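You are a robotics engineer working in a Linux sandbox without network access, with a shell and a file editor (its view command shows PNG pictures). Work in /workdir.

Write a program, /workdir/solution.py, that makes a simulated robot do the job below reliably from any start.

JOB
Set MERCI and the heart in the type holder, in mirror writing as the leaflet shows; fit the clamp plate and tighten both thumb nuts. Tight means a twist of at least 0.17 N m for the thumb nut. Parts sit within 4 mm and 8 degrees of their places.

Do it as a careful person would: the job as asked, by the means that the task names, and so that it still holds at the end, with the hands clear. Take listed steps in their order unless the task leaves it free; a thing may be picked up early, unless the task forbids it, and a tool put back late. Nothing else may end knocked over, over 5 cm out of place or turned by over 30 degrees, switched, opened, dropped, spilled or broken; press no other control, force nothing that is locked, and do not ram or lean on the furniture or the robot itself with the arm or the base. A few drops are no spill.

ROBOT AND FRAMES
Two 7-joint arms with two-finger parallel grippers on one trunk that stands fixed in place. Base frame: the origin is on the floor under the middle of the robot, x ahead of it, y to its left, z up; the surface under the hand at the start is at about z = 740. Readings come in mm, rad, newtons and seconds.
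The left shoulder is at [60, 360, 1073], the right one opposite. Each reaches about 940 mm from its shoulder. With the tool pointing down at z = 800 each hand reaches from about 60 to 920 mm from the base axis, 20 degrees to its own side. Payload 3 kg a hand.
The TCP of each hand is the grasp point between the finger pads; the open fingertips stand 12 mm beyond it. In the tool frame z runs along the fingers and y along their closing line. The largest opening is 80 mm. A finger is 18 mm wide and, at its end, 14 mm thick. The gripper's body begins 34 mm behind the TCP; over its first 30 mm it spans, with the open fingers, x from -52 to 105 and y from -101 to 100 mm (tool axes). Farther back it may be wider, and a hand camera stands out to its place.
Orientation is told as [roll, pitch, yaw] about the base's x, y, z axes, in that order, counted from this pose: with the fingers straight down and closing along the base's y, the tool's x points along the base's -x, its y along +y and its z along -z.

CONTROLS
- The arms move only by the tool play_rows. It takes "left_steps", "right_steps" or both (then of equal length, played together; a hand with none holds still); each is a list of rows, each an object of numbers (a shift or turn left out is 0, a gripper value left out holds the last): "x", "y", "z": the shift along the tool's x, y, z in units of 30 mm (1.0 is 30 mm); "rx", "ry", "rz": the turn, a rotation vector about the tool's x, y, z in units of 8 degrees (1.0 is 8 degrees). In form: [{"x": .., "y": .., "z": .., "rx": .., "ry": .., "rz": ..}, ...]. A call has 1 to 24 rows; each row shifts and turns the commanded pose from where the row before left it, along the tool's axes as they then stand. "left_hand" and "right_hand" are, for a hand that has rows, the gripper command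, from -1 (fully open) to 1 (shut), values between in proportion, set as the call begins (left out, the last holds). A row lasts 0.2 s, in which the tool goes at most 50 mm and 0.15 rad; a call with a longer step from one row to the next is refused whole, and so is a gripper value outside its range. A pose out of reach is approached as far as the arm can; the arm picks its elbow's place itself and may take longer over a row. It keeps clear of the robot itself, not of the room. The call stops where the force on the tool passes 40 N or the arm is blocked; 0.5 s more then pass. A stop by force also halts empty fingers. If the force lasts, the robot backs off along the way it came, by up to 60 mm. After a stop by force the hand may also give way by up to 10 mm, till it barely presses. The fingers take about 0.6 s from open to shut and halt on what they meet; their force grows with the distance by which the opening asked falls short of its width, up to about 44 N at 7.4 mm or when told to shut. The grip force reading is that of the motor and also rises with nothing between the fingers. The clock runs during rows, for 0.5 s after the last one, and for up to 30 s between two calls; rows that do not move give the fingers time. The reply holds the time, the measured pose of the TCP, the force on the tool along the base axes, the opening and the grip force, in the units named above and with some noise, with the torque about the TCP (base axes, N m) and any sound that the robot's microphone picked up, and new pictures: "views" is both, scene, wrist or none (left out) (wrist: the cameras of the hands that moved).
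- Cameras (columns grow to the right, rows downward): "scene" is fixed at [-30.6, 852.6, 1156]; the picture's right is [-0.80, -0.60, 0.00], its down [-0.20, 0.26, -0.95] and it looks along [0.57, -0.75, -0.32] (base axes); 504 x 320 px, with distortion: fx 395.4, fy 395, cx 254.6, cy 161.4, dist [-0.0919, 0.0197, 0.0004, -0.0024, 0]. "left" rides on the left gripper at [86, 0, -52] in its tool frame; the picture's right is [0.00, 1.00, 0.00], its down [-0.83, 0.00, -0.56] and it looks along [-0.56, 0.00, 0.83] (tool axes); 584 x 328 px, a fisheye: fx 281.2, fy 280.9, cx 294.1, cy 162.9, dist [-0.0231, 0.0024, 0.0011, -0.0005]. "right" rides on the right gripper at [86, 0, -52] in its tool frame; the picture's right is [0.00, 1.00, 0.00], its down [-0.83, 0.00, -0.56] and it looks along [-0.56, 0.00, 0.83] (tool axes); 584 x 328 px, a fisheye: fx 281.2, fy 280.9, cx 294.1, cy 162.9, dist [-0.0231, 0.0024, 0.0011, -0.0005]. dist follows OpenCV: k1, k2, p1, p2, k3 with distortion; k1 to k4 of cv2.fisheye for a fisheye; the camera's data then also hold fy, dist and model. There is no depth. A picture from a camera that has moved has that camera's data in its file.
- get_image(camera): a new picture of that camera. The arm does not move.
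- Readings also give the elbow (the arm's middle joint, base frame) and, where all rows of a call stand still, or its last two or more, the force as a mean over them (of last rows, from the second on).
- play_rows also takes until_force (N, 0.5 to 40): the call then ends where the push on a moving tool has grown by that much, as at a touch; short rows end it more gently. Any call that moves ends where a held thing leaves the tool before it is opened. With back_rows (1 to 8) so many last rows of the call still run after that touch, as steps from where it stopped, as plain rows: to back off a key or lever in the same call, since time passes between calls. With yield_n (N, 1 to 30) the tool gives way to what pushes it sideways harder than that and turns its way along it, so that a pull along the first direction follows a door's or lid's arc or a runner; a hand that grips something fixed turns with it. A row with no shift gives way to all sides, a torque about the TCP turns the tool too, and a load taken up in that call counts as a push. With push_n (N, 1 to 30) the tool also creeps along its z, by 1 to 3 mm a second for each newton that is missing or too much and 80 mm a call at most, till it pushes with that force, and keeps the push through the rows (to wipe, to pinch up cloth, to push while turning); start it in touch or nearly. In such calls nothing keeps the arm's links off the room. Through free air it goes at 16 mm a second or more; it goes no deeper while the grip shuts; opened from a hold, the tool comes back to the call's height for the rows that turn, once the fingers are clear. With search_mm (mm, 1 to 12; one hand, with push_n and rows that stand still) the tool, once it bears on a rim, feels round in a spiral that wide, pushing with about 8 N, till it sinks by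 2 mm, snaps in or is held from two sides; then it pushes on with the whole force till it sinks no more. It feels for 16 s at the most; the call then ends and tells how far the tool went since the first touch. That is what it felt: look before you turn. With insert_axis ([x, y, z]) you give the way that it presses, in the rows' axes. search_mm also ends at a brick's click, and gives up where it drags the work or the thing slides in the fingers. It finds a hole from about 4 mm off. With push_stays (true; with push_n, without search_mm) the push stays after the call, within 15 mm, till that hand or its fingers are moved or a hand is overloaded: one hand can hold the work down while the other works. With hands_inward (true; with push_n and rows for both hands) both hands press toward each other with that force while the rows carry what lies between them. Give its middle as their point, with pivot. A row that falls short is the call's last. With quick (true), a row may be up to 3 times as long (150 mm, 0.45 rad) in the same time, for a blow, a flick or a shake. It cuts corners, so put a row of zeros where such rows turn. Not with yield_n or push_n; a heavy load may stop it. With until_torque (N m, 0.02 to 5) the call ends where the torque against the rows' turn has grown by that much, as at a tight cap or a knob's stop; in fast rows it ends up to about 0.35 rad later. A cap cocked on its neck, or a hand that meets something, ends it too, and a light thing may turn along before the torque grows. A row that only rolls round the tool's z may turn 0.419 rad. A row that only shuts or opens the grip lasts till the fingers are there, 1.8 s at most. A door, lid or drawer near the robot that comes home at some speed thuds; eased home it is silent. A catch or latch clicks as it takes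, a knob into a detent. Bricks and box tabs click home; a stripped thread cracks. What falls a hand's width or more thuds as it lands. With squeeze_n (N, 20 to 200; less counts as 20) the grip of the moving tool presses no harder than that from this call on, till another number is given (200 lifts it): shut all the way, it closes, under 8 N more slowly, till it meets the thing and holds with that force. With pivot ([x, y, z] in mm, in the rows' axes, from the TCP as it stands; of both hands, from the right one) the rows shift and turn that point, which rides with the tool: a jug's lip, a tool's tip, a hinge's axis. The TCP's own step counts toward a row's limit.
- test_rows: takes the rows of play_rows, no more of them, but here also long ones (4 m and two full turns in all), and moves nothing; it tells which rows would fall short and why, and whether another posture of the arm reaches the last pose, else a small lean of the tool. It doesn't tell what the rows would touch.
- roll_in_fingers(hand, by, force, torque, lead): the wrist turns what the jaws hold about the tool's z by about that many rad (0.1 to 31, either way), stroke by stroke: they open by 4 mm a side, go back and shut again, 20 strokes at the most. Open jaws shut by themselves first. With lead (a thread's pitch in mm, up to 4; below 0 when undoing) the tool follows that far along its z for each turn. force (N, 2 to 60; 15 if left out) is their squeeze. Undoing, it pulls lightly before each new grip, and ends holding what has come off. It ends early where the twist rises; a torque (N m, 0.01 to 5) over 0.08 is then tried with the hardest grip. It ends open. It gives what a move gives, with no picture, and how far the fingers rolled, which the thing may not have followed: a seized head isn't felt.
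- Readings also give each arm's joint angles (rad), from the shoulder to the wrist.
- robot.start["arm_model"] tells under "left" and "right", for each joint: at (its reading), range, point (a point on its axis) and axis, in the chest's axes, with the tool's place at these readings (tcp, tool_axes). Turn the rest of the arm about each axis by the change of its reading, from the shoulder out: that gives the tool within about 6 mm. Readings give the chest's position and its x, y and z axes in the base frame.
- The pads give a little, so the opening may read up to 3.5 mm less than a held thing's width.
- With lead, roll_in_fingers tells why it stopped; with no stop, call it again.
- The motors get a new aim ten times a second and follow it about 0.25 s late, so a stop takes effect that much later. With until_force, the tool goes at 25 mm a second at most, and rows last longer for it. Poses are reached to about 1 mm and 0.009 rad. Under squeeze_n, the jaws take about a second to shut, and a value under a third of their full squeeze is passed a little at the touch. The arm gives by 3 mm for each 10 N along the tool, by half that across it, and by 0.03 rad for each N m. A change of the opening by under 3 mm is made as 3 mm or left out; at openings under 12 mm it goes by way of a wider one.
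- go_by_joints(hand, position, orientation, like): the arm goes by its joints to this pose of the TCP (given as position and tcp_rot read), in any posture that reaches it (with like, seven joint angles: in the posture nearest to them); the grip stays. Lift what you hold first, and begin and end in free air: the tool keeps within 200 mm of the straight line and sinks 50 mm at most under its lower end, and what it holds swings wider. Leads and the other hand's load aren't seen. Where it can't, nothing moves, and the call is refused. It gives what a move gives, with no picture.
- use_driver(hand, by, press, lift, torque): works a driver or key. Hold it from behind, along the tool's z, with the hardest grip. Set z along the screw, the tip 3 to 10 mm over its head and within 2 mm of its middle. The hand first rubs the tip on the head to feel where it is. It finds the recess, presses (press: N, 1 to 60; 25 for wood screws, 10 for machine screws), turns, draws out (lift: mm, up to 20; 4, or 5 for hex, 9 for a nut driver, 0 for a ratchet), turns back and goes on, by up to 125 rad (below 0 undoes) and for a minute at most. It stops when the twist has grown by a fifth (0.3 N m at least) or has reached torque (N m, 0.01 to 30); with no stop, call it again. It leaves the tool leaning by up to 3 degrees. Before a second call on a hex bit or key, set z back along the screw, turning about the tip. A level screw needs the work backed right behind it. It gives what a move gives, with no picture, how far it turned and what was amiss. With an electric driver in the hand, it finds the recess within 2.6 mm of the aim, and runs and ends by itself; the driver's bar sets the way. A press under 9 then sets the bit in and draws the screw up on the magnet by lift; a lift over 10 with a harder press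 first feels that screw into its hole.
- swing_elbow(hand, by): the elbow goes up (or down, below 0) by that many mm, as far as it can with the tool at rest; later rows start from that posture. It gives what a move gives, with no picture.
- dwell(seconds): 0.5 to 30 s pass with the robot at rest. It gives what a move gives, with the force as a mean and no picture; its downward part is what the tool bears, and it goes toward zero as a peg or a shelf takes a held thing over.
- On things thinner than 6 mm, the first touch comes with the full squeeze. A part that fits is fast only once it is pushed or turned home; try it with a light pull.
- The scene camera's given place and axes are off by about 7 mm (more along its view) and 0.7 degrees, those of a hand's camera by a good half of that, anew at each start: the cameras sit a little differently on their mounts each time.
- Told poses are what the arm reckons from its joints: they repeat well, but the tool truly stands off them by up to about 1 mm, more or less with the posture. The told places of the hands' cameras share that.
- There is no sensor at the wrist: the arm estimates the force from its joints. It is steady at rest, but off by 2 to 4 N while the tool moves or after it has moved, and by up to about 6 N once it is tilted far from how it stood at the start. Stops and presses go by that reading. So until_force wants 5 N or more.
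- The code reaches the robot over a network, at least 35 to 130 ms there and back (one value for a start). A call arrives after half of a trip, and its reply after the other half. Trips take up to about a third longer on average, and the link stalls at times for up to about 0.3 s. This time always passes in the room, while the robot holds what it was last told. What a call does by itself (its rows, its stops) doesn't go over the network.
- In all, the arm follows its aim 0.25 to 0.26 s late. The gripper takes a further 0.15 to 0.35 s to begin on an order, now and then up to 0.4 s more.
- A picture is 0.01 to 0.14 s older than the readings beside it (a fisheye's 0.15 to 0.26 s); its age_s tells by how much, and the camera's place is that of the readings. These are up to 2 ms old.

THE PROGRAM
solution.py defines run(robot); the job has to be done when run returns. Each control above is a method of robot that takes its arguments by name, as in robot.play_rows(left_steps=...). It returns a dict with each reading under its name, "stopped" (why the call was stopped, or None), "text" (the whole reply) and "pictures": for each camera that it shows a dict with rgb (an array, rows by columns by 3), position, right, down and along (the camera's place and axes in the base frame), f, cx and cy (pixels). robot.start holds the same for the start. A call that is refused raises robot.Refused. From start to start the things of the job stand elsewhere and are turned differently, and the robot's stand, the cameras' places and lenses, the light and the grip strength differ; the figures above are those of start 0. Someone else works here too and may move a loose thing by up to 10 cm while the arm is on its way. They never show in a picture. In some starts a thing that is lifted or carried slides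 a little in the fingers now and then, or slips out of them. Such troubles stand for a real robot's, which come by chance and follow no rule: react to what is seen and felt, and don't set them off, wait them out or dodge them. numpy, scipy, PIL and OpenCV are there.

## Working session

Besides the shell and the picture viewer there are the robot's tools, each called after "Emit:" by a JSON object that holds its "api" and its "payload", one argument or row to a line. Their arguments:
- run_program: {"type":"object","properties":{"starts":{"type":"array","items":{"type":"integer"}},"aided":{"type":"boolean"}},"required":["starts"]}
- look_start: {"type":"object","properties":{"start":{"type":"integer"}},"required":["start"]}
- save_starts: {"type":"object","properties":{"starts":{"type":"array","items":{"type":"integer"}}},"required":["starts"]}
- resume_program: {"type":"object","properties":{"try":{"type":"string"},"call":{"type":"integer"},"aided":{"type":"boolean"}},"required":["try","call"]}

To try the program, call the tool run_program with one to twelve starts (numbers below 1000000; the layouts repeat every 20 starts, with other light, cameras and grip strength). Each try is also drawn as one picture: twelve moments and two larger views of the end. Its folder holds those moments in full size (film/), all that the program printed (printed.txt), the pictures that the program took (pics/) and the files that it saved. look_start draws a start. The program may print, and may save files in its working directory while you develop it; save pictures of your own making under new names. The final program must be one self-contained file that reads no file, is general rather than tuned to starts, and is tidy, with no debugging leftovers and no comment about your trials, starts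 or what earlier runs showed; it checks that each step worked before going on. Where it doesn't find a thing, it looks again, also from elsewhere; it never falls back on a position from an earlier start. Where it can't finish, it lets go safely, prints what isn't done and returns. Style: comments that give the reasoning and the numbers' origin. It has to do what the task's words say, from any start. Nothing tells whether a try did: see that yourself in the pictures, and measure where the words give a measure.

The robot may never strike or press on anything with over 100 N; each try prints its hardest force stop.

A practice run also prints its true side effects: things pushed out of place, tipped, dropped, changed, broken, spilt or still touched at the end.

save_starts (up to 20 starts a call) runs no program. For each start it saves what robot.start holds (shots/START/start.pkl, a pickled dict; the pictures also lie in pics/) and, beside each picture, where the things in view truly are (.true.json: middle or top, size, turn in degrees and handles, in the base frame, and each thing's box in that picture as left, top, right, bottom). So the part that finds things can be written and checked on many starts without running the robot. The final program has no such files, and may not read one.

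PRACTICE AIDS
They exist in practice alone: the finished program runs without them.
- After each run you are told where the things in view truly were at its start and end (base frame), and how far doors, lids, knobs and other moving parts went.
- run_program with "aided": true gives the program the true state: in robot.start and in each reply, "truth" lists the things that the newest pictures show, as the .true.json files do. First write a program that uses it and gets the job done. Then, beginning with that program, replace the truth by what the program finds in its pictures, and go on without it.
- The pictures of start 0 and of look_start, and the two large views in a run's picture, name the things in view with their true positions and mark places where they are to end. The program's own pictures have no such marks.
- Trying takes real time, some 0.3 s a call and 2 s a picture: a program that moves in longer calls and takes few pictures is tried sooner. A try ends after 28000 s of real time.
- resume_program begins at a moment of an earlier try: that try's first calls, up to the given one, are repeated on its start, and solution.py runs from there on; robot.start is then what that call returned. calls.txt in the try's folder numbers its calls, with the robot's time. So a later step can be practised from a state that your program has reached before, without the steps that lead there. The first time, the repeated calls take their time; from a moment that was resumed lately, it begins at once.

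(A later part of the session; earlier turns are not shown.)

View /workdir/runs/038_start67/film.png

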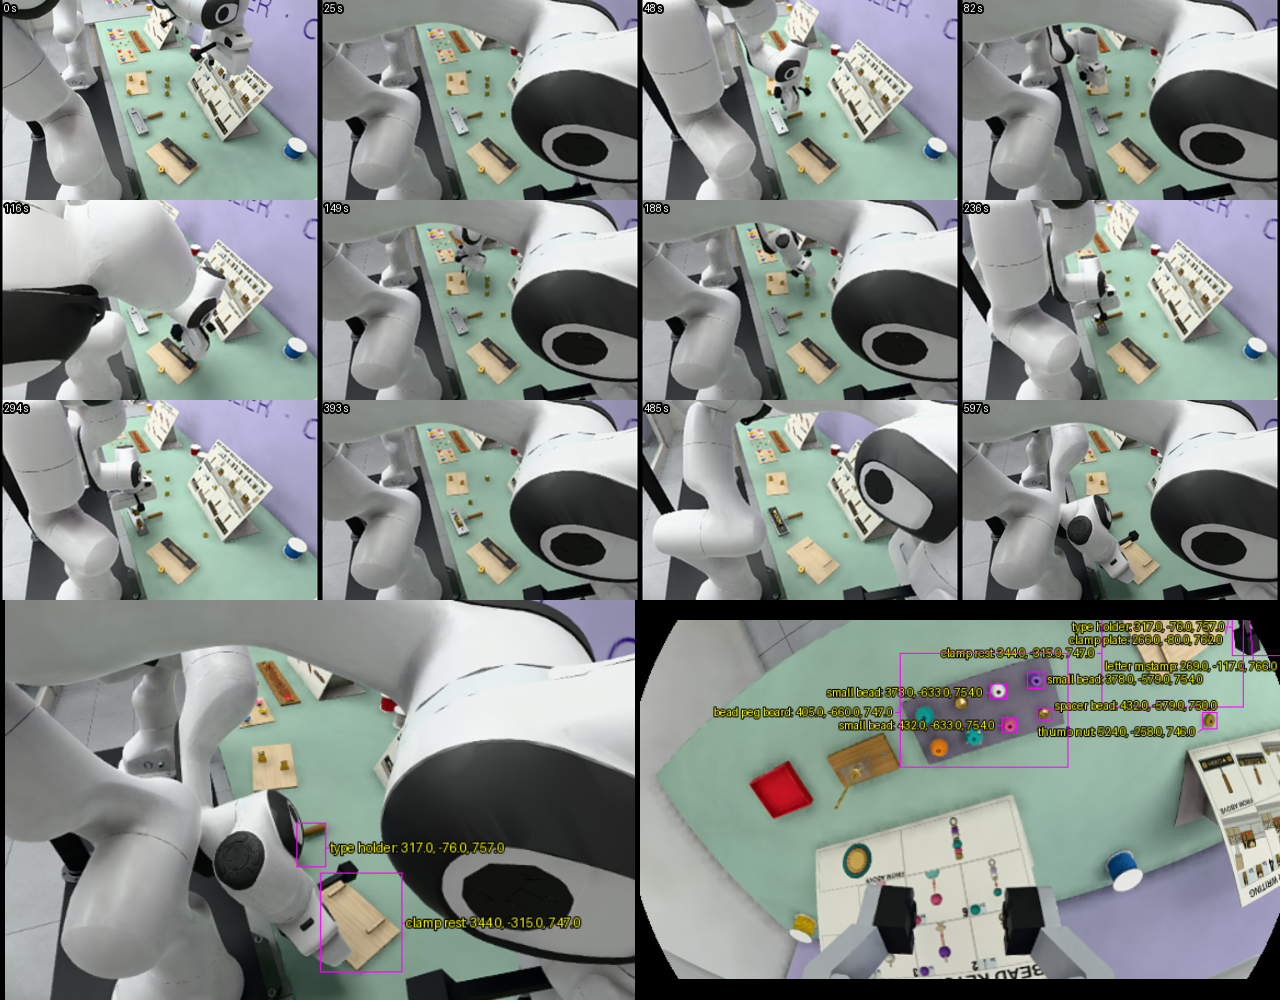

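```bash
cd /workdir && wc -l src/*.py && cat src/40_arm.py src/50_bench.py
```

```text
   138 src/10_geometry.py
   121 src/20_camera.py
   173 src/25_fit.py
    77 src/30_things.py
   310 src/35_parts.py
   322 src/40_arm.py
   165 src/50_bench.py
   164 src/60_grips.py
   673 src/70_job.py
    62 src/collect.py
   111 src/debug.py
    38 src/ex1.py
    48 src/ex2.py
    13 src/ex3.py
    26 src/ex4.py
    31 src/ex_common.py
     6 src/tmp_view.py
  2478 total


# ----------------------------------------------------------------------------- the arms

# The hand in tool axes, from its description and from its outline in the other hand's camera.
FINGERTIP = 12.0
HAND_BODY = [
    Box((-24, 24), (-102, 102), (-155, -34)),
    Box((-52, -30), (-16, 16), (-80, -44)),                                     # housing opposite the camera
    Box((-13, 13), (-14, 14), (-13, 13), frame((92, 0, -64), pitch=-34)),       # camera
    Box((26, 80), (-6, 6), (-98, -66)),                                         # its stalk
]
HAND_POINTS = np.vstack([box.surface(12) for box in HAND_BODY])
# The left hand's waiting place, which the right one mirrors: well above the leaflets, which are 265 mm high.
PARKED = (340, 670, 1120, 20, 0, 0)


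def finger_boxes(gap):
    """Both fingers at an opening: 14.5 mm thick at the tip, spreading to 27 mm at the root."""
    boxes = []
    for half_width, inner, outer, z in ((9, 0, 14.5, (-8, FINGERTIP)), (10, 8, 20, (-16, -8)), (11, 8, 27, (-34, -16))):
        for side in (-1, 1):
            boxes.append(Box((-half_width, half_width), sorted(side * (gap / 2 + np.array([inner, outer]))), z))
    return boxes


def hand_points(gap, load=()):
    """Points on the hand, its fingers and the boxes (in tool axes) that it carries."""
    return np.vstack([HAND_POINTS] + [box.surface(4.5) for box in finger_boxes(gap)]
                     + [box.surface(8) for box in load])


def between(a, b, shift, turn):
    """Waypoints from just after a up to b, at most shift mm and turn degrees apart."""
    count = max(1, int(np.ceil(max(np.linalg.norm(b[:3] - a[:3]) / shift, np.linalg.norm(b[3:] - a[3:]) / turn))))
    return [a + (b - a) * i / count for i in range(1, count + 1)]


def along_path(start, path, shift, turn):
    ways = []
    for a, b in zip([start] + list(path), path):
        ways += between(a, b, shift, turn)
    return ways


def rows_through(start, ways):
    """play_rows steps (units of 30 mm and 8 degrees, in tool axes) that lead through waypoints."""
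    rows, last = [], tool_frame(start)
    for way in ways:
        pose = tool_frame(way)
        step = inverse(last) @ pose
        turn = Rotation.from_matrix(step[:3, :3]).as_rotvec(degrees=True)
        rows.append(dict(zip(("x", "y", "z", "rx", "ry", "rz"), np.r_[step[:3, 3] / 30, turn / 8].tolist())))
        last = pose
    return rows


def raised(way, by):
    return way + [0, 0, by, 0, 0, 0]


def turned(way, by):
    return way + [0, 0, 0, by, 0, 0]


def lifted(way, points, extra=0.0):
    """A waypoint raised till the hand's points pass over all but the leaflets: a stamp in the holder is 41 mm high."""
    return raised(way, max(0, TABLE + 48 + extra - apply(tool_frame(way), points)[:, 2].min()))


class Arm:
    """One arm: its readings, its motions and its camera."""

    # Link lengths from arm_model: shoulder to elbow, elbow to wrist, wrist to the hand's axis, and on to the TCP.
    UPPER, FOREARM, CRANK, HAND = 326.6, 392.8, 88.0, 207.0
    FOREARM_BEND = np.arctan2(82.5, 384)
    MAX_ROWS = 24

    def __init__(self, robot, side):
        self.robot, self.side, self.reply = robot, side, robot.start
        self.sign = 1 if side == "left" else -1
        model = robot.start["arm_model"][side]
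        self.shoulder = np.array(robot.start["chest position"]) + model["point"][0]
        self.twist_range = np.degrees(model["range"][6])
        self.aim = waypoint(self.pose)
        self.opening = 80.0
        self.load = []
        self.eye = Eye(self.pose, robot.start["pictures"][side])
        self.calibrated = False
        self.parked_joints = None

    def reading(self, name):
        return np.array(self.reply[f"{self.side}_{name}"])

    @property
    def pose(self):
        roll, pitch, yaw = np.degrees(self.reading("tcp_rot"))
        return tool_frame(np.r_[self.reading("position"), yaw, pitch, roll])

    @property
    def where(self):
        return waypoint(self.pose, self.aim[3])

    @property
    def gap(self):
        return float(self.reading("finger_gap"))

    @property
    def points(self):
        return hand_points(self.gap, self.load)

    def mirrored(self, way):
        """This arm's counterpart of a waypoint of the left arm."""
        return np.array(way, float) * (1, self.sign, 1, self.sign, 1, self.sign)

    # -- what the arm can reach

    def posture(self, way):
        """Elbow, wrist, wrist bend and last joint's angle with the elbow up, which the arm prefers."""
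        pose = tool_frame(way)
        axis = pose[:3, 2]
        head = pose[:3, 3] - self.HAND * axis
        back = (self.shoulder - head) * [1, 1, 0]
        for _ in range(4):
            back = unit(back - (back @ axis) * axis)
            wrist = head + self.CRANK * back
            span = np.linalg.norm(wrist - self.shoulder)
            out = (wrist - self.shoulder) / span
            over = unit(UP - out[2] * out)
            angle = np.arccos(np.clip((span ** 2 + self.FOREARM ** 2 - self.UPPER ** 2)
                                      / (2 * span * self.FOREARM), -1, 1))
            forearm = np.cos(angle + self.FOREARM_BEND) * out - np.sin(angle + self.FOREARM_BEND) * over
            # The small second term keeps the wrist's hinge defined where hand and forearm line up.
            hinge = np.cross(forearm, axis)
            plane = np.cross(over, out)
            hinge = unit(hinge * np.sign(hinge @ plane) + 0.1 * plane)
            back = np.cross(hinge, axis)
        elbow = wrist - self.FOREARM * (np.cos(angle) * out - np.sin(angle) * over)
        bend = np.degrees(np.arctan2(-forearm @ back, forearm @ axis))
        twist = -np.degrees(np.arctan2(np.cross(back, pose[:3, 0]) @ axis, back @ pose[:3, 0]))
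        rough = way[3] - self.bearing(way)
        return elbow, wrist, bend, self.sign * (rough + wrap(twist - rough))

    def bearing(self, way):
        return np.degrees(np.arctan2(way[1] - self.shoulder[1], way[0] - self.shoulder[0]))

    def strain(self, way):
        """0 for an easy pose, over 1 where the elbow would have to swing far out, infinite out of reach."""
        _, wrist, bend, twist = self.posture(way)
        span = np.linalg.norm(wrist - self.shoulder)
        spare = min(twist - self.twist_range[0], self.twist_range[1] - twist)
        # The elbow is straight at a span of 719 mm and folded to its stop at 213 mm.
        if not 140 < span < 705 or spare < -15 or bend < -30:
            return np.inf
        # Far across the body the shoulder joints come to their stops.
        return max(0, (span - 660) / 60) + max(0, (290 - span) / 70) + max(0, (20 - spare) / 20) \
            + max(0, (15 - bend) / 20) + max(0, (-55 - self.sign * self.bearing(way)) / 12)

    def ways_for(self, pose):
        """The waypoints, a whole turn apart, that give a tool pose; the easiest first."""
        way = waypoint(pose)
        ways = [turned(way, by) for by in (-360, 0, 360)]
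        ways = [(self.strain(w), i, w) for i, w in enumerate(ways) if abs(w[3] - self.bearing(w)) < 260]
        return [w for strain, _, w in sorted(ways) if strain < np.inf]

    def clearance(self, ways, obstacles, points, give_up=0.0):
        """Least distance of the hand's points, the wrist and the forearm from the obstacles."""
        least = np.inf
        for way in ways:
            pose = tool_frame(way)
            elbow, wrist, _, _ = self.posture(way)
            hand = apply(pose, points)
            # The links are about 50 mm in radius; 10 mm more allow for another place of the elbow.
            links = np.vstack([apply(pose, [(0, 0, -z) for z in (160, 207, 245)]), np.linspace(wrist, elbow, 6)])
            for box in obstacles:
                least = min(least, box.distance(links).min() - 60)
                if box.distance(way[:3]) < 200:
                    least = min(least, box.distance(hand).min())
            if least < give_up:
                break
        return least

    def reaches(self, path):
        """Ask the robot whether it can follow a path from here, clear of itself."""
        rows = rows_through(self.aim, along_path(self.aim, path, 400, 60))
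        if len(rows) > self.MAX_ROWS:
            return False
        try:
            return "fall short" not in self.robot.test_rows(**{f"{self.side}_steps": rows})["text"]
        except self.robot.Refused:
            return False

    def route(self, start, goal, obstacles, points):
        """Free paths to a goal, the shortest first: up, across and down, by way of one more point if need be."""
        if self.clearance([goal], obstacles, points) < 0:
            return
        options = []
        for extra in (0, 70, 160, 290):
            a, b = lifted(start, points, extra), lifted(goal, points, extra)
            options.append([a, b])
            for dx, dy in itertools.product((0, -70, 70, -150, 150), (0, -120, 120)):
                via = (a + b) / 2 + [dx, dy, 0, 0, 0, 0]
                options.append([a, via, b])
                options.append([a, np.r_[via[:3], a[3:]], np.r_[via[:3], b[3:]], b])

        def length(path):
            ways = np.array([start] + path + [goal])
            return np.linalg.norm(np.diff(ways[:, :3], axis=0), axis=1).sum() + 30 * len(path)

        allowed = max(1.0, self.strain(start), self.strain(goal)) + 0.8
        # The start itself may be a little too near to something that has been seen since.
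        least = min(0, self.clearance([start], obstacles, points))
        for path in sorted(options, key=length):
            ways = along_path(path[0], path[1:], 30, 12)
            if max(map(self.strain, ways)) <= allowed and self.clearance(ways, obstacles, points, least) >= least:
                yield [w for w, before in zip(path, [start] + path) if np.abs(w - before).max() > 0.01] + [goal]

    def path_to(self, goal, obstacles, then=()):
        """A free path from here that the robot agrees to follow, along with some further waypoints."""
        paths = self.route(self.aim, goal, obstacles, self.points)
        return next((path for path in itertools.islice(paths, 6) if self.reaches(path + list(then))), None)

    # -- motions

    def call(self, control, **arguments):
        try:
            self.reply = getattr(self.robot, control)(**arguments)
        except self.robot.Refused as refusal:
            raise Trouble(f"the robot refused a call ({refusal})")
        return self.reply["stopped"]

    def play(self, rows, **options):
        return self.call("play_rows", **{f"{self.side}_steps": rows}, **options)

    def spread(self, opening, **options):
        """Move the fingers and wait for them."""
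        if opening != self.opening:
            self.opening = opening
            self.play([{}], **{f"{self.side}_hand": 1 - opening / 40}, **options)

    def move(self, path, shift=40.0, look=False):
        """Follow waypoints through free air; with look, end at rest and return the camera's view."""
        ways = along_path(self.aim, path, shift, min(8.0, shift / 2))
        # A picture is up to 0.26 s old and the arm 0.25 s late: one more row lets both catch up.
        ways += ways[-1:] * look
        for first in range(0, len(ways), self.MAX_ROWS):
            part = ways[first:first + self.MAX_ROWS]
            views = "wrist" if look and first + self.MAX_ROWS >= len(ways) else "none"
            # After fast rows the arm may still lag by some mm; then it gets one more.
            for part in (part, part[-1:]):
                stopped = self.play(rows_through(self.aim, part), views=views)
                self.aim = part[-1]
                miss = self.where - self.aim
                if stopped or np.linalg.norm(miss[:3]) < 3:
                    break
            if stopped or np.linalg.norm(miss[:3]) > 6 or np.abs(miss[3:]).max() > 3:
                log("miss", stopped, miss, self.aim, self.reading("joint angles") * 57.3)
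                self.aim = self.where
                if stopped:
                    raise Trouble(f"the {self.side} arm was {stopped}")
                raise Stalled(f"the {self.side} arm did not get where it was sent")
        # The robot does not tell its commanded pose. Poses scatter evenly about it, so a running
        # mean of the misses keeps the two from drifting apart after stops.
        self.aim = self.aim + 0.25 * miss
        return View(self.eye, self.pose, self.gap, self.reply["pictures"][self.side]) if look else None

    def follow(self, path, look=False):
        view = self.move(path, 25.0 if self.load else 45.0, look)
        # An elbow that had to swing out stays there, in the way of the other arm, unless it is brought back.
        if self.strain(self.aim) < 0.3 and self.reading("elbow")[2] < self.posture(self.aim)[0][2] - 40:
            log("swing", self.side, self.aim, self.reading("elbow"), self.posture(self.aim)[0])
            self.call("swing_elbow", hand=self.side, by=300)
        return view

    def go(self, goal, obstacles, look=False):
        path = self.path_to(goal, obstacles)
        if path is None:
            self.park(obstacles)
            path = self.path_to(goal, obstacles)
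        if path is None:
            raise Trouble(f"the {self.side} arm has no free way")
        return self.follow(path, look)

    def park(self, obstacles):
        """Go to the side and into the usual posture, since the joints can wind toward their stops."""
        goal = self.mirrored(PARKED)
        # Where it can't get there, it rises as far as it can, and is then free to go by its joints.
        for path in (self.path_to(goal, obstacles), None):
            with suppress(Stalled):
                self.follow(path or [np.r_[self.aim[:2], goal[2], self.aim[3:]]])
                break
        if self.parked_joints is None:
            self.parked_joints = self.reading("joint angles")
        if np.abs(self.aim - goal).max() > 5 or np.abs(self.reading("joint angles") - self.parked_joints).max() > 0.5:
            log("unwind", self.side, self.aim, self.reading("joint angles") * 10)
            self.call("go_by_joints", hand=self.side, position=goal[:3].tolist(),
                      orientation=np.radians(goal[:2:-1]).tolist(), like=self.parked_joints.tolist())
            self.aim = waypoint(self.pose)

    def press(self, goal, shift=2.0, force=6.0):
        """Creep toward a goal till something resists, and tell how far short of it the tool is.

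        The force estimate wanders by up to 4 N; short rows keep the overshoot of a stop to a few N.
        """
        ways = between(self.aim, goal, shift, 3.0)
        for first in range(0, len(ways), self.MAX_ROWS):
            part = ways[first:first + self.MAX_ROWS]
            if self.play(rows_through(self.aim, part), until_force=force):
                self.aim = self.where
                break
            self.aim = part[-1]
        return float(np.linalg.norm(self.where[:3] - goal[:3]))

    def rise(self, extra=0.0, look=False):
        """Go straight up, clear of the things on the table."""
        return self.move([lifted(self.aim, self.points, extra)], 15.0, look)

    def viewpoint(self, target, distance, yaw, pitch):
        """The tool pose at which the camera looks straight at a target from a distance."""
        pose = tool_frame([0, 0, 0, yaw, pitch, 0])
        pose[:3, 3] = target - apply(pose @ self.eye.mount, (0, 0, distance))
        return pose


# ----------------------------------------------------------------------------- the table

BOARD = TABLE + 6                                       # the top of the type board and of the plate's rest

# From the +x end of the slot, every letter's top toward the handle: that is the leaflet's mirror writing.
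WORD = ("M", "E", "R", "C", "I", "heart")
SPARES = [kind for kind in WIDTHS if kind not in WORD]
NUTS = ("nut 1", "nut 2")
# A nut slides 4 mm over the stud's tip and then runs down a thread of 1 mm pitch to the plate.
NUT_STARTED, NUT_HOME, PITCH = STUD_TIP - 4, RIM + PLATE_THICKNESS, 1.0


def seats():
    """Where each part is to end in the holder. The letters stand close; the heart has the 3.5 mm that are left over."""
    places, end = {}, SLOT_LENGTH / 2
    for name in WORD[:-1]:
        places[name] = (end - WIDTHS[name] / 2, 0, SLOT_FLOOR)
        end -= WIDTHS[name]
    places[WORD[-1]] = ((end - SLOT_LENGTH / 2) / 2, 0, SLOT_FLOOR)
    places["plate"] = (0, 0, RIM)
    places.update(zip(NUTS, [(x, 0, NUT_HOME) for x in (STUD_X, -STUD_X)]))
    return {name: frame(place) for name, place in places.items()}


SEATS = seats()


def doubtful(views, points):
    """How many points may lie inside something: they show in the views, but never against the table or over a board."""
    seen, free = np.zeros((2, len(points)), bool)
    for view in views if len(points) else ():
        here, pixels = view.sees(points), view.project(points)
        seen |= here
        table, wood = (sample(view.looks[material], pixels) for material in ("table", "wood"))
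        free |= here & (table + wood * (points[:, 2] > BOARD + 0.5) > 0.5)
    return int(np.sum(seen & ~free))


class Bench:
    """What is known of the table and of the things on it."""

    def __init__(self, views):
        self.first_views = views
        self.views = views          # the latest survey
        self.holder = None
        self.ribs = []
        self.fitted = {}            # the parts in the holder, by the names of their seats
        self.loose = []             # the other parts that have been recognised
        self.spots = []             # places with something of brass that has not been looked at closely
        self.clutter = []           # and those where it was neither a stamp nor a nut
        self.sites = []             # and all those where it was one
        self.bumps = []             # where and how high the fingertips met something on their way down
        points = grid((120, 600), (-500, 500), TABLE)
        self.front = points[0, np.argmax(np.median(chart(views, points, "table"), 0) > 0), 0]
        # The table is 700 mm deep. A wall stands behind it, and reels 60 mm high along its last 130 mm.
        self.fixtures = [Box((self.front + depth, 1500), (-1500, 1500), (0, top))
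                         for depth, top in ((-10, TABLE), (555, TABLE + 70), (680, 2000))]
        self.leaflets = []
        for score, pose in match(views, grid((self.front + 250, self.front + 560), (-1150, 1150), TABLE),
                                 LEAFLET_PATTERN, np.arange(-130, -49, 2.5)):
            if score > 0.5 and all(apart(pose, other) > 400 for other in self.leaflets):
                self.leaflets.append(align([LEAFLET], pose, views, ON_LEVEL)[0])
        self.fixtures += [box for pose in self.leaflets for box in LEAFLET.at(pose, 14)]

    def area(self, z):
        return grid((self.front - 20, self.front + 600), (-800, 800), z)

    @property
    def known(self):
        return [*self.fitted.values(), *self.loose]

    def move_holder(self, pose):
        for part in self.fitted.values():
            part.pose = pose @ inverse(self.holder) @ part.pose
        self.holder = pose

    def parts(self, but=None, grown=0.0):
        return [box for part in self.known if part is not but for box in part.boxes(grown)]

    def levels(self, place):
        """The heights that a stamp or nut may rest on at a place."""
        on_holder = HEAD.at(self.holder).distance(np.r_[place[:2], TABLE + 1]) < 0
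        return TABLE + np.array([SLOT_FLOOR, RIM, NUT_HOME]) if on_holder else np.array([TABLE, BOARD])

    def neighbours(self, place, but=None):
        """The boxes of known things that can show right beside a place."""
        boxes = self.parts(but, 0.8) + [box.at(self.holder, 1.0) for box in HANDLE] + [HEAD.at(self.holder)]
        return [box for box in boxes if box.distance(place) < 80]

    def obstacles(self, but=None, margin=2.0):
        unknown = [Box((-16, 16), (-16, 16), (0, 36), frame((*spot[:2], TABLE))) for spot in self.spots + self.clutter]
        if self.holder is None:
            return self.fixtures
        return self.fixtures + self.ribs + HOLDER.at(self.holder, margin) + self.parts(but, margin) + unknown + [
            # The work places to either side hold things up to 140 mm high, 730 mm or more from the holder.
            Box((0, 1500), y + self.holder[1, 3], (0, TABLE + 160)) for y in np.array([(-2000, -680), (680, 2000)])]

    def fit_holder(self, views, plated, hidden, shift=0):
        """The holder's pose in close views, and the share of its edges that show there."""
        hidden = self.parts(self.fitted.get("plate")) + list(hidden)
        # The plate's edges run right beside the holder's, so both are fitted together.
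        plate = PLATE.moved(SEATS["plate"])
        shapes, start = [HOLDER] + plated * [plate], self.holder @ frame((shift, 0, 0))
        # A wide search finds a holder that was pushed aside, but it can be led astray by the edges of a shadow.
        wide = align(shapes, start, views, ON_LEVEL, (12, 8, 5, 3, 2), hidden)
        narrow = align(shapes, start, views, ON_LEVEL, (4, 3, 2), hidden)
        pose, share = wide if wide[1] > narrow[1] + 0.02 else narrow
        if plated:
            # The plate has some play across the row.
            across = ON_LEVEL * (0.003, 1, 1, 1, 1, 1)
            pose, _ = align([HOLDER], pose, views, across, (3, 2), hidden + plate.at(pose, 0.8))
        return pose, share

    def holder_places(self):
        """Where the holder may be: (score, pose), the likeliest first. It is before the robot, and moves little."""
        points = grid((self.front, self.front + 560), (-420, 420), TABLE + 16)
        places = [(score + 0.2 * (self.holder is not None and apart(pose, self.holder) < 130), pose)
                  for score, pose in match(self.views, points, HOLDER_PATTERN, range(0, 360, 5))]
        return best_of(places, 3)

    def plate_places(self):
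        """Where the plate may be, the likeliest first: on its rest, on the table or on top of the stamps."""
        places = []
        for z in (RIB_TOP, 0, SLOT_FLOOR + LETTER_TOP):
            found = match(self.views, self.area(TABLE + z + PLATE_THICKNESS), PLATE_PATTERN, range(0, 180, 5))
            places += [(score, frame((0, 0, z)) @ pose) for score, pose in found[:2]]
        return [pose for _, pose in best_of(places, 4)]

    def find_spots(self):
        """Forget the parts that the survey no longer shows in their place, and list the other small yellow things."""
        self.loose = [part for part in self.loose
                      if part.kind == "plate" or chart(self.views, part.centre[None, None], "part")[0, 0] > 0]
        head, known = HEAD.at(self.holder), [box.at(self.holder) for box in HANDLE]
        known += [box for part in self.known if part.kind != "plate" for box in part.boxes()]
        radius = np.linalg.norm(grid((-27, 28), (-27, 28), 0), axis=-1)
        disc, ring = radius < 7, (radius > 20) & (radius < 28)
        kernel = (disc / disc.sum() - ring / ring.sum()).astype(np.float32) / 2
        self.spots, self.clutter = [], []
        # The lower plane cuts whatever lies on the table or on a board, the upper one what lies on the holder.
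        for z, reach in ((TABLE + 10, 620), (TABLE + 27, 15)):
            points = self.area(z)
            yellow = chart(self.views, points, "yellow")
            yellow[distance_from(known, points) < 8] = -1
            for at in peaks(cv2.filter2D(yellow, -1, kernel, borderType=cv2.BORDER_REPLICATE), 0.4, 12):
                place = points[at]
                if 0 < head.distance(place) < reach and distance_from(self.fixtures[1:], place) > -4 \
                        and all(np.hypot(*(place - spot)[:2]) > 17 for spot in self.spots):
                    self.spots.append(place)
        self.spots.sort(key=lambda spot: np.linalg.norm(spot - self.holder[:3, 3]))

    def free_places(self, part):
        """Places on the bare table with room for a part and the hand, some way apart, near the holder first."""
        points = self.area(TABLE)
        things = self.obstacles(part)[1:] + [box for pose in self.leaflets for box in LEAFLET.at(pose, 60)]
        bare = (chart(self.views, points, "table") > 0.3) & (distance_from(things, points + 10 * UP) > 0)
        room = CELL * cv2.distanceTransform(np.pad(bare, 1).astype(np.uint8), cv2.DIST_L2, 5)[1:-1, 1:-1]
        spare = room - (90 if part.kind == "plate" else 42)
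        score = np.minimum(spare, 33) - 0.1 * np.linalg.norm(points - self.holder[:3, 3], axis=-1) - 1000 * (spare < 0)
        places = []
        while len(places) < 10 and score.max() > -500:
            places.append(points[np.unravel_index(np.argmax(score), score.shape)])
            score[np.linalg.norm(points - places[-1], axis=-1) < 70] = -1000
        return places
```

```bash
cd /workdir && cat src/60_grips.py
```

```text
# ----------------------------------------------------------------------------- grips

# The fingers open this much wider than a thing, since its place is known to about 1 mm; less where it is cramped.
PLAY, LEAST_PLAY = 9.0, 5.0


@cache
def sides(kind):
    """The pairs of faces to hold a thing by: (a frame between them, their half sizes along x and z, their distance).

    The first two are the front and the back, for either way round of the hand.
    """
    if kind not in WIDTHS:
        height, width = (NUT_HEIGHT, 2 * NUT_RADIUS) if kind == "nut" else (PLATE_THICKNESS, 40.0)
        return [(frame((0, 0, height / 2), yaw), 4, height / 2, width) for yaw in (0, 180)]
    half = WIDTHS[kind] / 2
    return [(frame((0, 0, (FOOT + FACE) / 2), yaw), half, (FACE - FOOT) / 2, 18.0) for yaw in (0, 180)] \
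        + [(frame((0, 0, FACE / 2), yaw), 9, FACE / 2, 2 * half) for yaw in (90, 270)] \
        + [(frame((0, 0, LETTER_TOP / 2), roll=roll), half, 7, LETTER_TOP) for roll in (90, -90)]


@cache
def grip_places(kind, side, pitch, flush):
    """Where on a thing the TCP may be for one of its sides and a pitch of the tool, and each place's cost.

    By its front and back a stamp is held clear of its foot. With flush, the fingers also stay behind its
    +x side, so that it can go right up to the stamp before it.
    """
    middle, half_x, half_z, _ = sides(kind)[side]
    keep_off = []
    if kind in WIDTHS and side < 2:
        keep_off = [(x, 0, FOOT + 2) for x in np.linspace(-half_x, half_x, 15)]
        keep_off += flush * [(half_x - 1.5, 0, z) for z in np.arange(FOOT, LETTER_TOP + 1)]
    keep_off = apply(inverse(middle), np.reshape(keep_off, (-1, 3)))
    places = np.array([(x, 0, z) for x in np.arange(-20, 20.1, 0.5) for z in np.arange(-22, 22.1, 0.5)])
    axes = (frame(pitch=pitch) @ FINGERS_DOWN)[:3, :3]

    def under_finger(points, length):
        x, _, z = np.moveaxis((points @ axes)[None] - (places @ axes)[:, None], -1, 0)
        return (np.abs(x) < 9) & (z < FINGERTIP) & (z > FINGERTIP - length)

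    ticks = np.linspace(-0.9, 0.9, 10)
    face = np.array([(half_x * u, 0, half_z * v) for u in ticks for v in ticks])
    area = under_finger(face, 18).mean(1) * 4 * half_x * half_z
    # 150 mm2 of pad hold any of the things safely; then the middle is best, and high is better than low.
    cost = 3 * ramp(area, 150, 0) + 0.03 * np.abs(places[:, 0]) - 0.002 * places[:, 2]
    good = (area > 22) & ~under_finger(keep_off, 46).any(1)
    places, cost = places[good], cost[good]
    if kind == "plate" and not flush:
        # The pads can bear its weight far off its middle, too.
        shifts = np.repeat(np.arange(-60, 61, 30), len(cost))
        places, cost = np.tile(places, (5, 1)) + np.outer(shifts, (1, 0, 0)), np.tile(cost, 5) + np.abs(shifts) / 50
    order = np.argsort(cost)
    return apply(middle, places[order]), cost[order]


def scattered(places, usable, count, spacing):
    """The indices of the first few usable places that lie some way apart."""
    chosen = []
    while usable.any() and len(chosen) < count:
        chosen.append(np.argmax(usable))
        usable = usable & (np.linalg.norm(places - places[chosen[-1]], axis=1) > spacing)
    return chosen


def grips(part, goal, fine, cramped):
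    """Ways to hold a part as it lies and as it is to end: (cost, the part's pose, the tool's pose in its frame, width).

    Fine grips are those for the holder: fingers in front of and behind the row, and nearly upright.
    For a cramped part more places on it are tried.
    """
    kind = part.kind
    count = 1 if kind == "nut" else 2 if fine else len(sides(kind))
    pitches = (0, -10, 10, -20, 20) if fine or kind == "plate" else range(-180, 180, 4)
    # A nut is the same at every turn, the plate and the I are after half a turn.
    spins = [frame(yaw=yaw) for yaw in range(0, 360, {"nut": 15, "plate": 180, "I": 180}.get(kind, 360))]
    goal_level = Part(kind, goal).bottom
    # The fingertips go down to what the part rests on, or else stay above a board or the holder's rim beside it.
    levels = [part.bottom] + [level for level in (BOARD, TABLE + RIM + 1) if level > part.bottom + 1]
    for spin, side, pitch in itertools.product(spins, range(count), pitches):
        middle, _, _, width = sides(kind)[side]
        pose, turn = part.pose @ spin, frame(-middle[:3, 3]) @ middle @ frame(pitch=pitch) @ FINGERS_DOWN
        here, there = (pose @ turn)[2, :3], (goal @ turn)[2, :3]
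        # Leaning by over 53 degrees the wrist would touch the table, and far sooner about x, where the hand is wide.
        if max(here[2], there[2]) > -0.6 or abs(here[1]) > 0.55 or abs(there[1]) > 0.2:
            continue
        places, costs = grip_places(kind, side, pitch, fine)
        fingers = np.vstack([box.corners() for box in finger_boxes(width + PLAY)])

        def room(at, up, level):
            lowest = min((fingers @ up).min() - 1, (HAND_POINTS @ up).min() - 5)
            return apply(at, places)[:, 2] + lowest >= level - 0.01

        ending = room(goal, there, goal_level)
        tries, spacing = 6 if cramped else 1, 25 if kind == "plate" else 4
        chosen = {i for level in levels for i in scattered(places, ending & room(pose, here, level), tries, spacing)}
        for index in chosen:
            lean = np.degrees(np.arccos(-np.array([here[2], there[2]]).clip(-1, 1)))
            yield costs[index] + lean @ (0.02, 0.06 if fine else 0.02), pose, frame(places[index]) @ turn, width


class Plan:
    """How an arm takes a part (in a pose alike to its own) and where it puts it."""

    def __init__(self, arm, part, pose, grip, width, opening, pick, goal, place):
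        self.arm, self.part, self.pose, self.grip, self.width, self.opening = arm, part, pose, grip, width, opening
        self.pick, self.goal, self.place = pick, goal, place


def approach(way, points):
    """Where the open hand starts down to a waypoint, along its pads' plane."""
    closing = tool_frame(way)[:3, 1]
    along = UP - closing[2] * closing
    return way + np.r_[along / along[2] * max(30, lifted(way, points, 1)[2] - way[2]), 0, 0, 0]


def best_plan(bench, part, goals, efforts, fine=False, cramped=False):
    """The cheapest way to move a part to one of some goals, which differ by shift and yaw only, or None.

    efforts gives, for each arm, a function that tells what it costs to start at a waypoint. Round a cramped
    part the fingers may brush its neighbours, which give way at a few N.
    """
    if not goals:
        return None
    things = bench.obstacles(part, 0.0)[1:]
    # A plan may cost up to 30, so two bumps at a place rule out going as deep there, unless nothing else helps.
    play, margin, per_bump = (LEAST_PLAY, -1.0, 2) if cramped else (PLAY, 1.5, 15)

    def risk(arm, way, points, views, least):
        top = approach(way, points)
        gap = arm.clearance([way, (way + top) / 2, top], things, points, least)
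        if gap < least or arm.strain(top) > 2 or arm.clearance([way], bench.fixtures[:1], HAND_POINTS) < 2 \
                or arm.clearance([top], bench.obstacles(part), points) < 0:
            return np.inf
        hand = apply(tool_frame(way), points)
        bumps = sum(np.hypot(*(way[:2] - bump[:2])) < 40 and hand[:, 2].min() < bump[2] for bump in bench.bumps)
        # The things on the other work places are lower than 33 mm.
        low = hand[(hand[:, 2] < TABLE + 33) & (HEAD.at(bench.holder).distance(hand) > 30)]
        return 0.4 * max(0, 4 - gap) + 2 * max(0, 0.4 - gap) + 0.1 * doubtful(views, low) + per_bump * bumps

    picks = [(cost + effort(way), arm, pose, grip, width, way)
             for cost, pose, grip, width in grips(part, goals[0], fine, cramped)
             for arm, effort in efforts.items() for way in arm.ways_for(pose @ grip)]
    best, least, ends = None, 30.0, {}
    for cost, arm, pose, grip, width, pick in sorted(picks, key=lambda entry: entry[0]):
        if cost >= least:
            break
        points = hand_points(width + play)
        cost += risk(arm, pick, points, part.views, margin)
        if cost >= least:
            continue
        key = arm, grip.tobytes()
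        if key not in ends:
            ends[key] = [(2 * arm.strain(way) + 0.005 * rank, goal, way)
                         for rank, goal in enumerate(goals) for way in arm.ways_for(goal @ grip)]
        for more, goal, place in sorted(((c + abs(way[3] - pick[3]) / 400, goal, way) for c, goal, way in ends[key]),
                                        key=lambda entry: entry[0]):
            if cost + more < least:
                total = cost + more + risk(arm, place, points, bench.views, 0.4)
                if total < least:
                    best, least = Plan(arm, part, pose, grip, width, width + play, pick, goal, place), total
    return best
```

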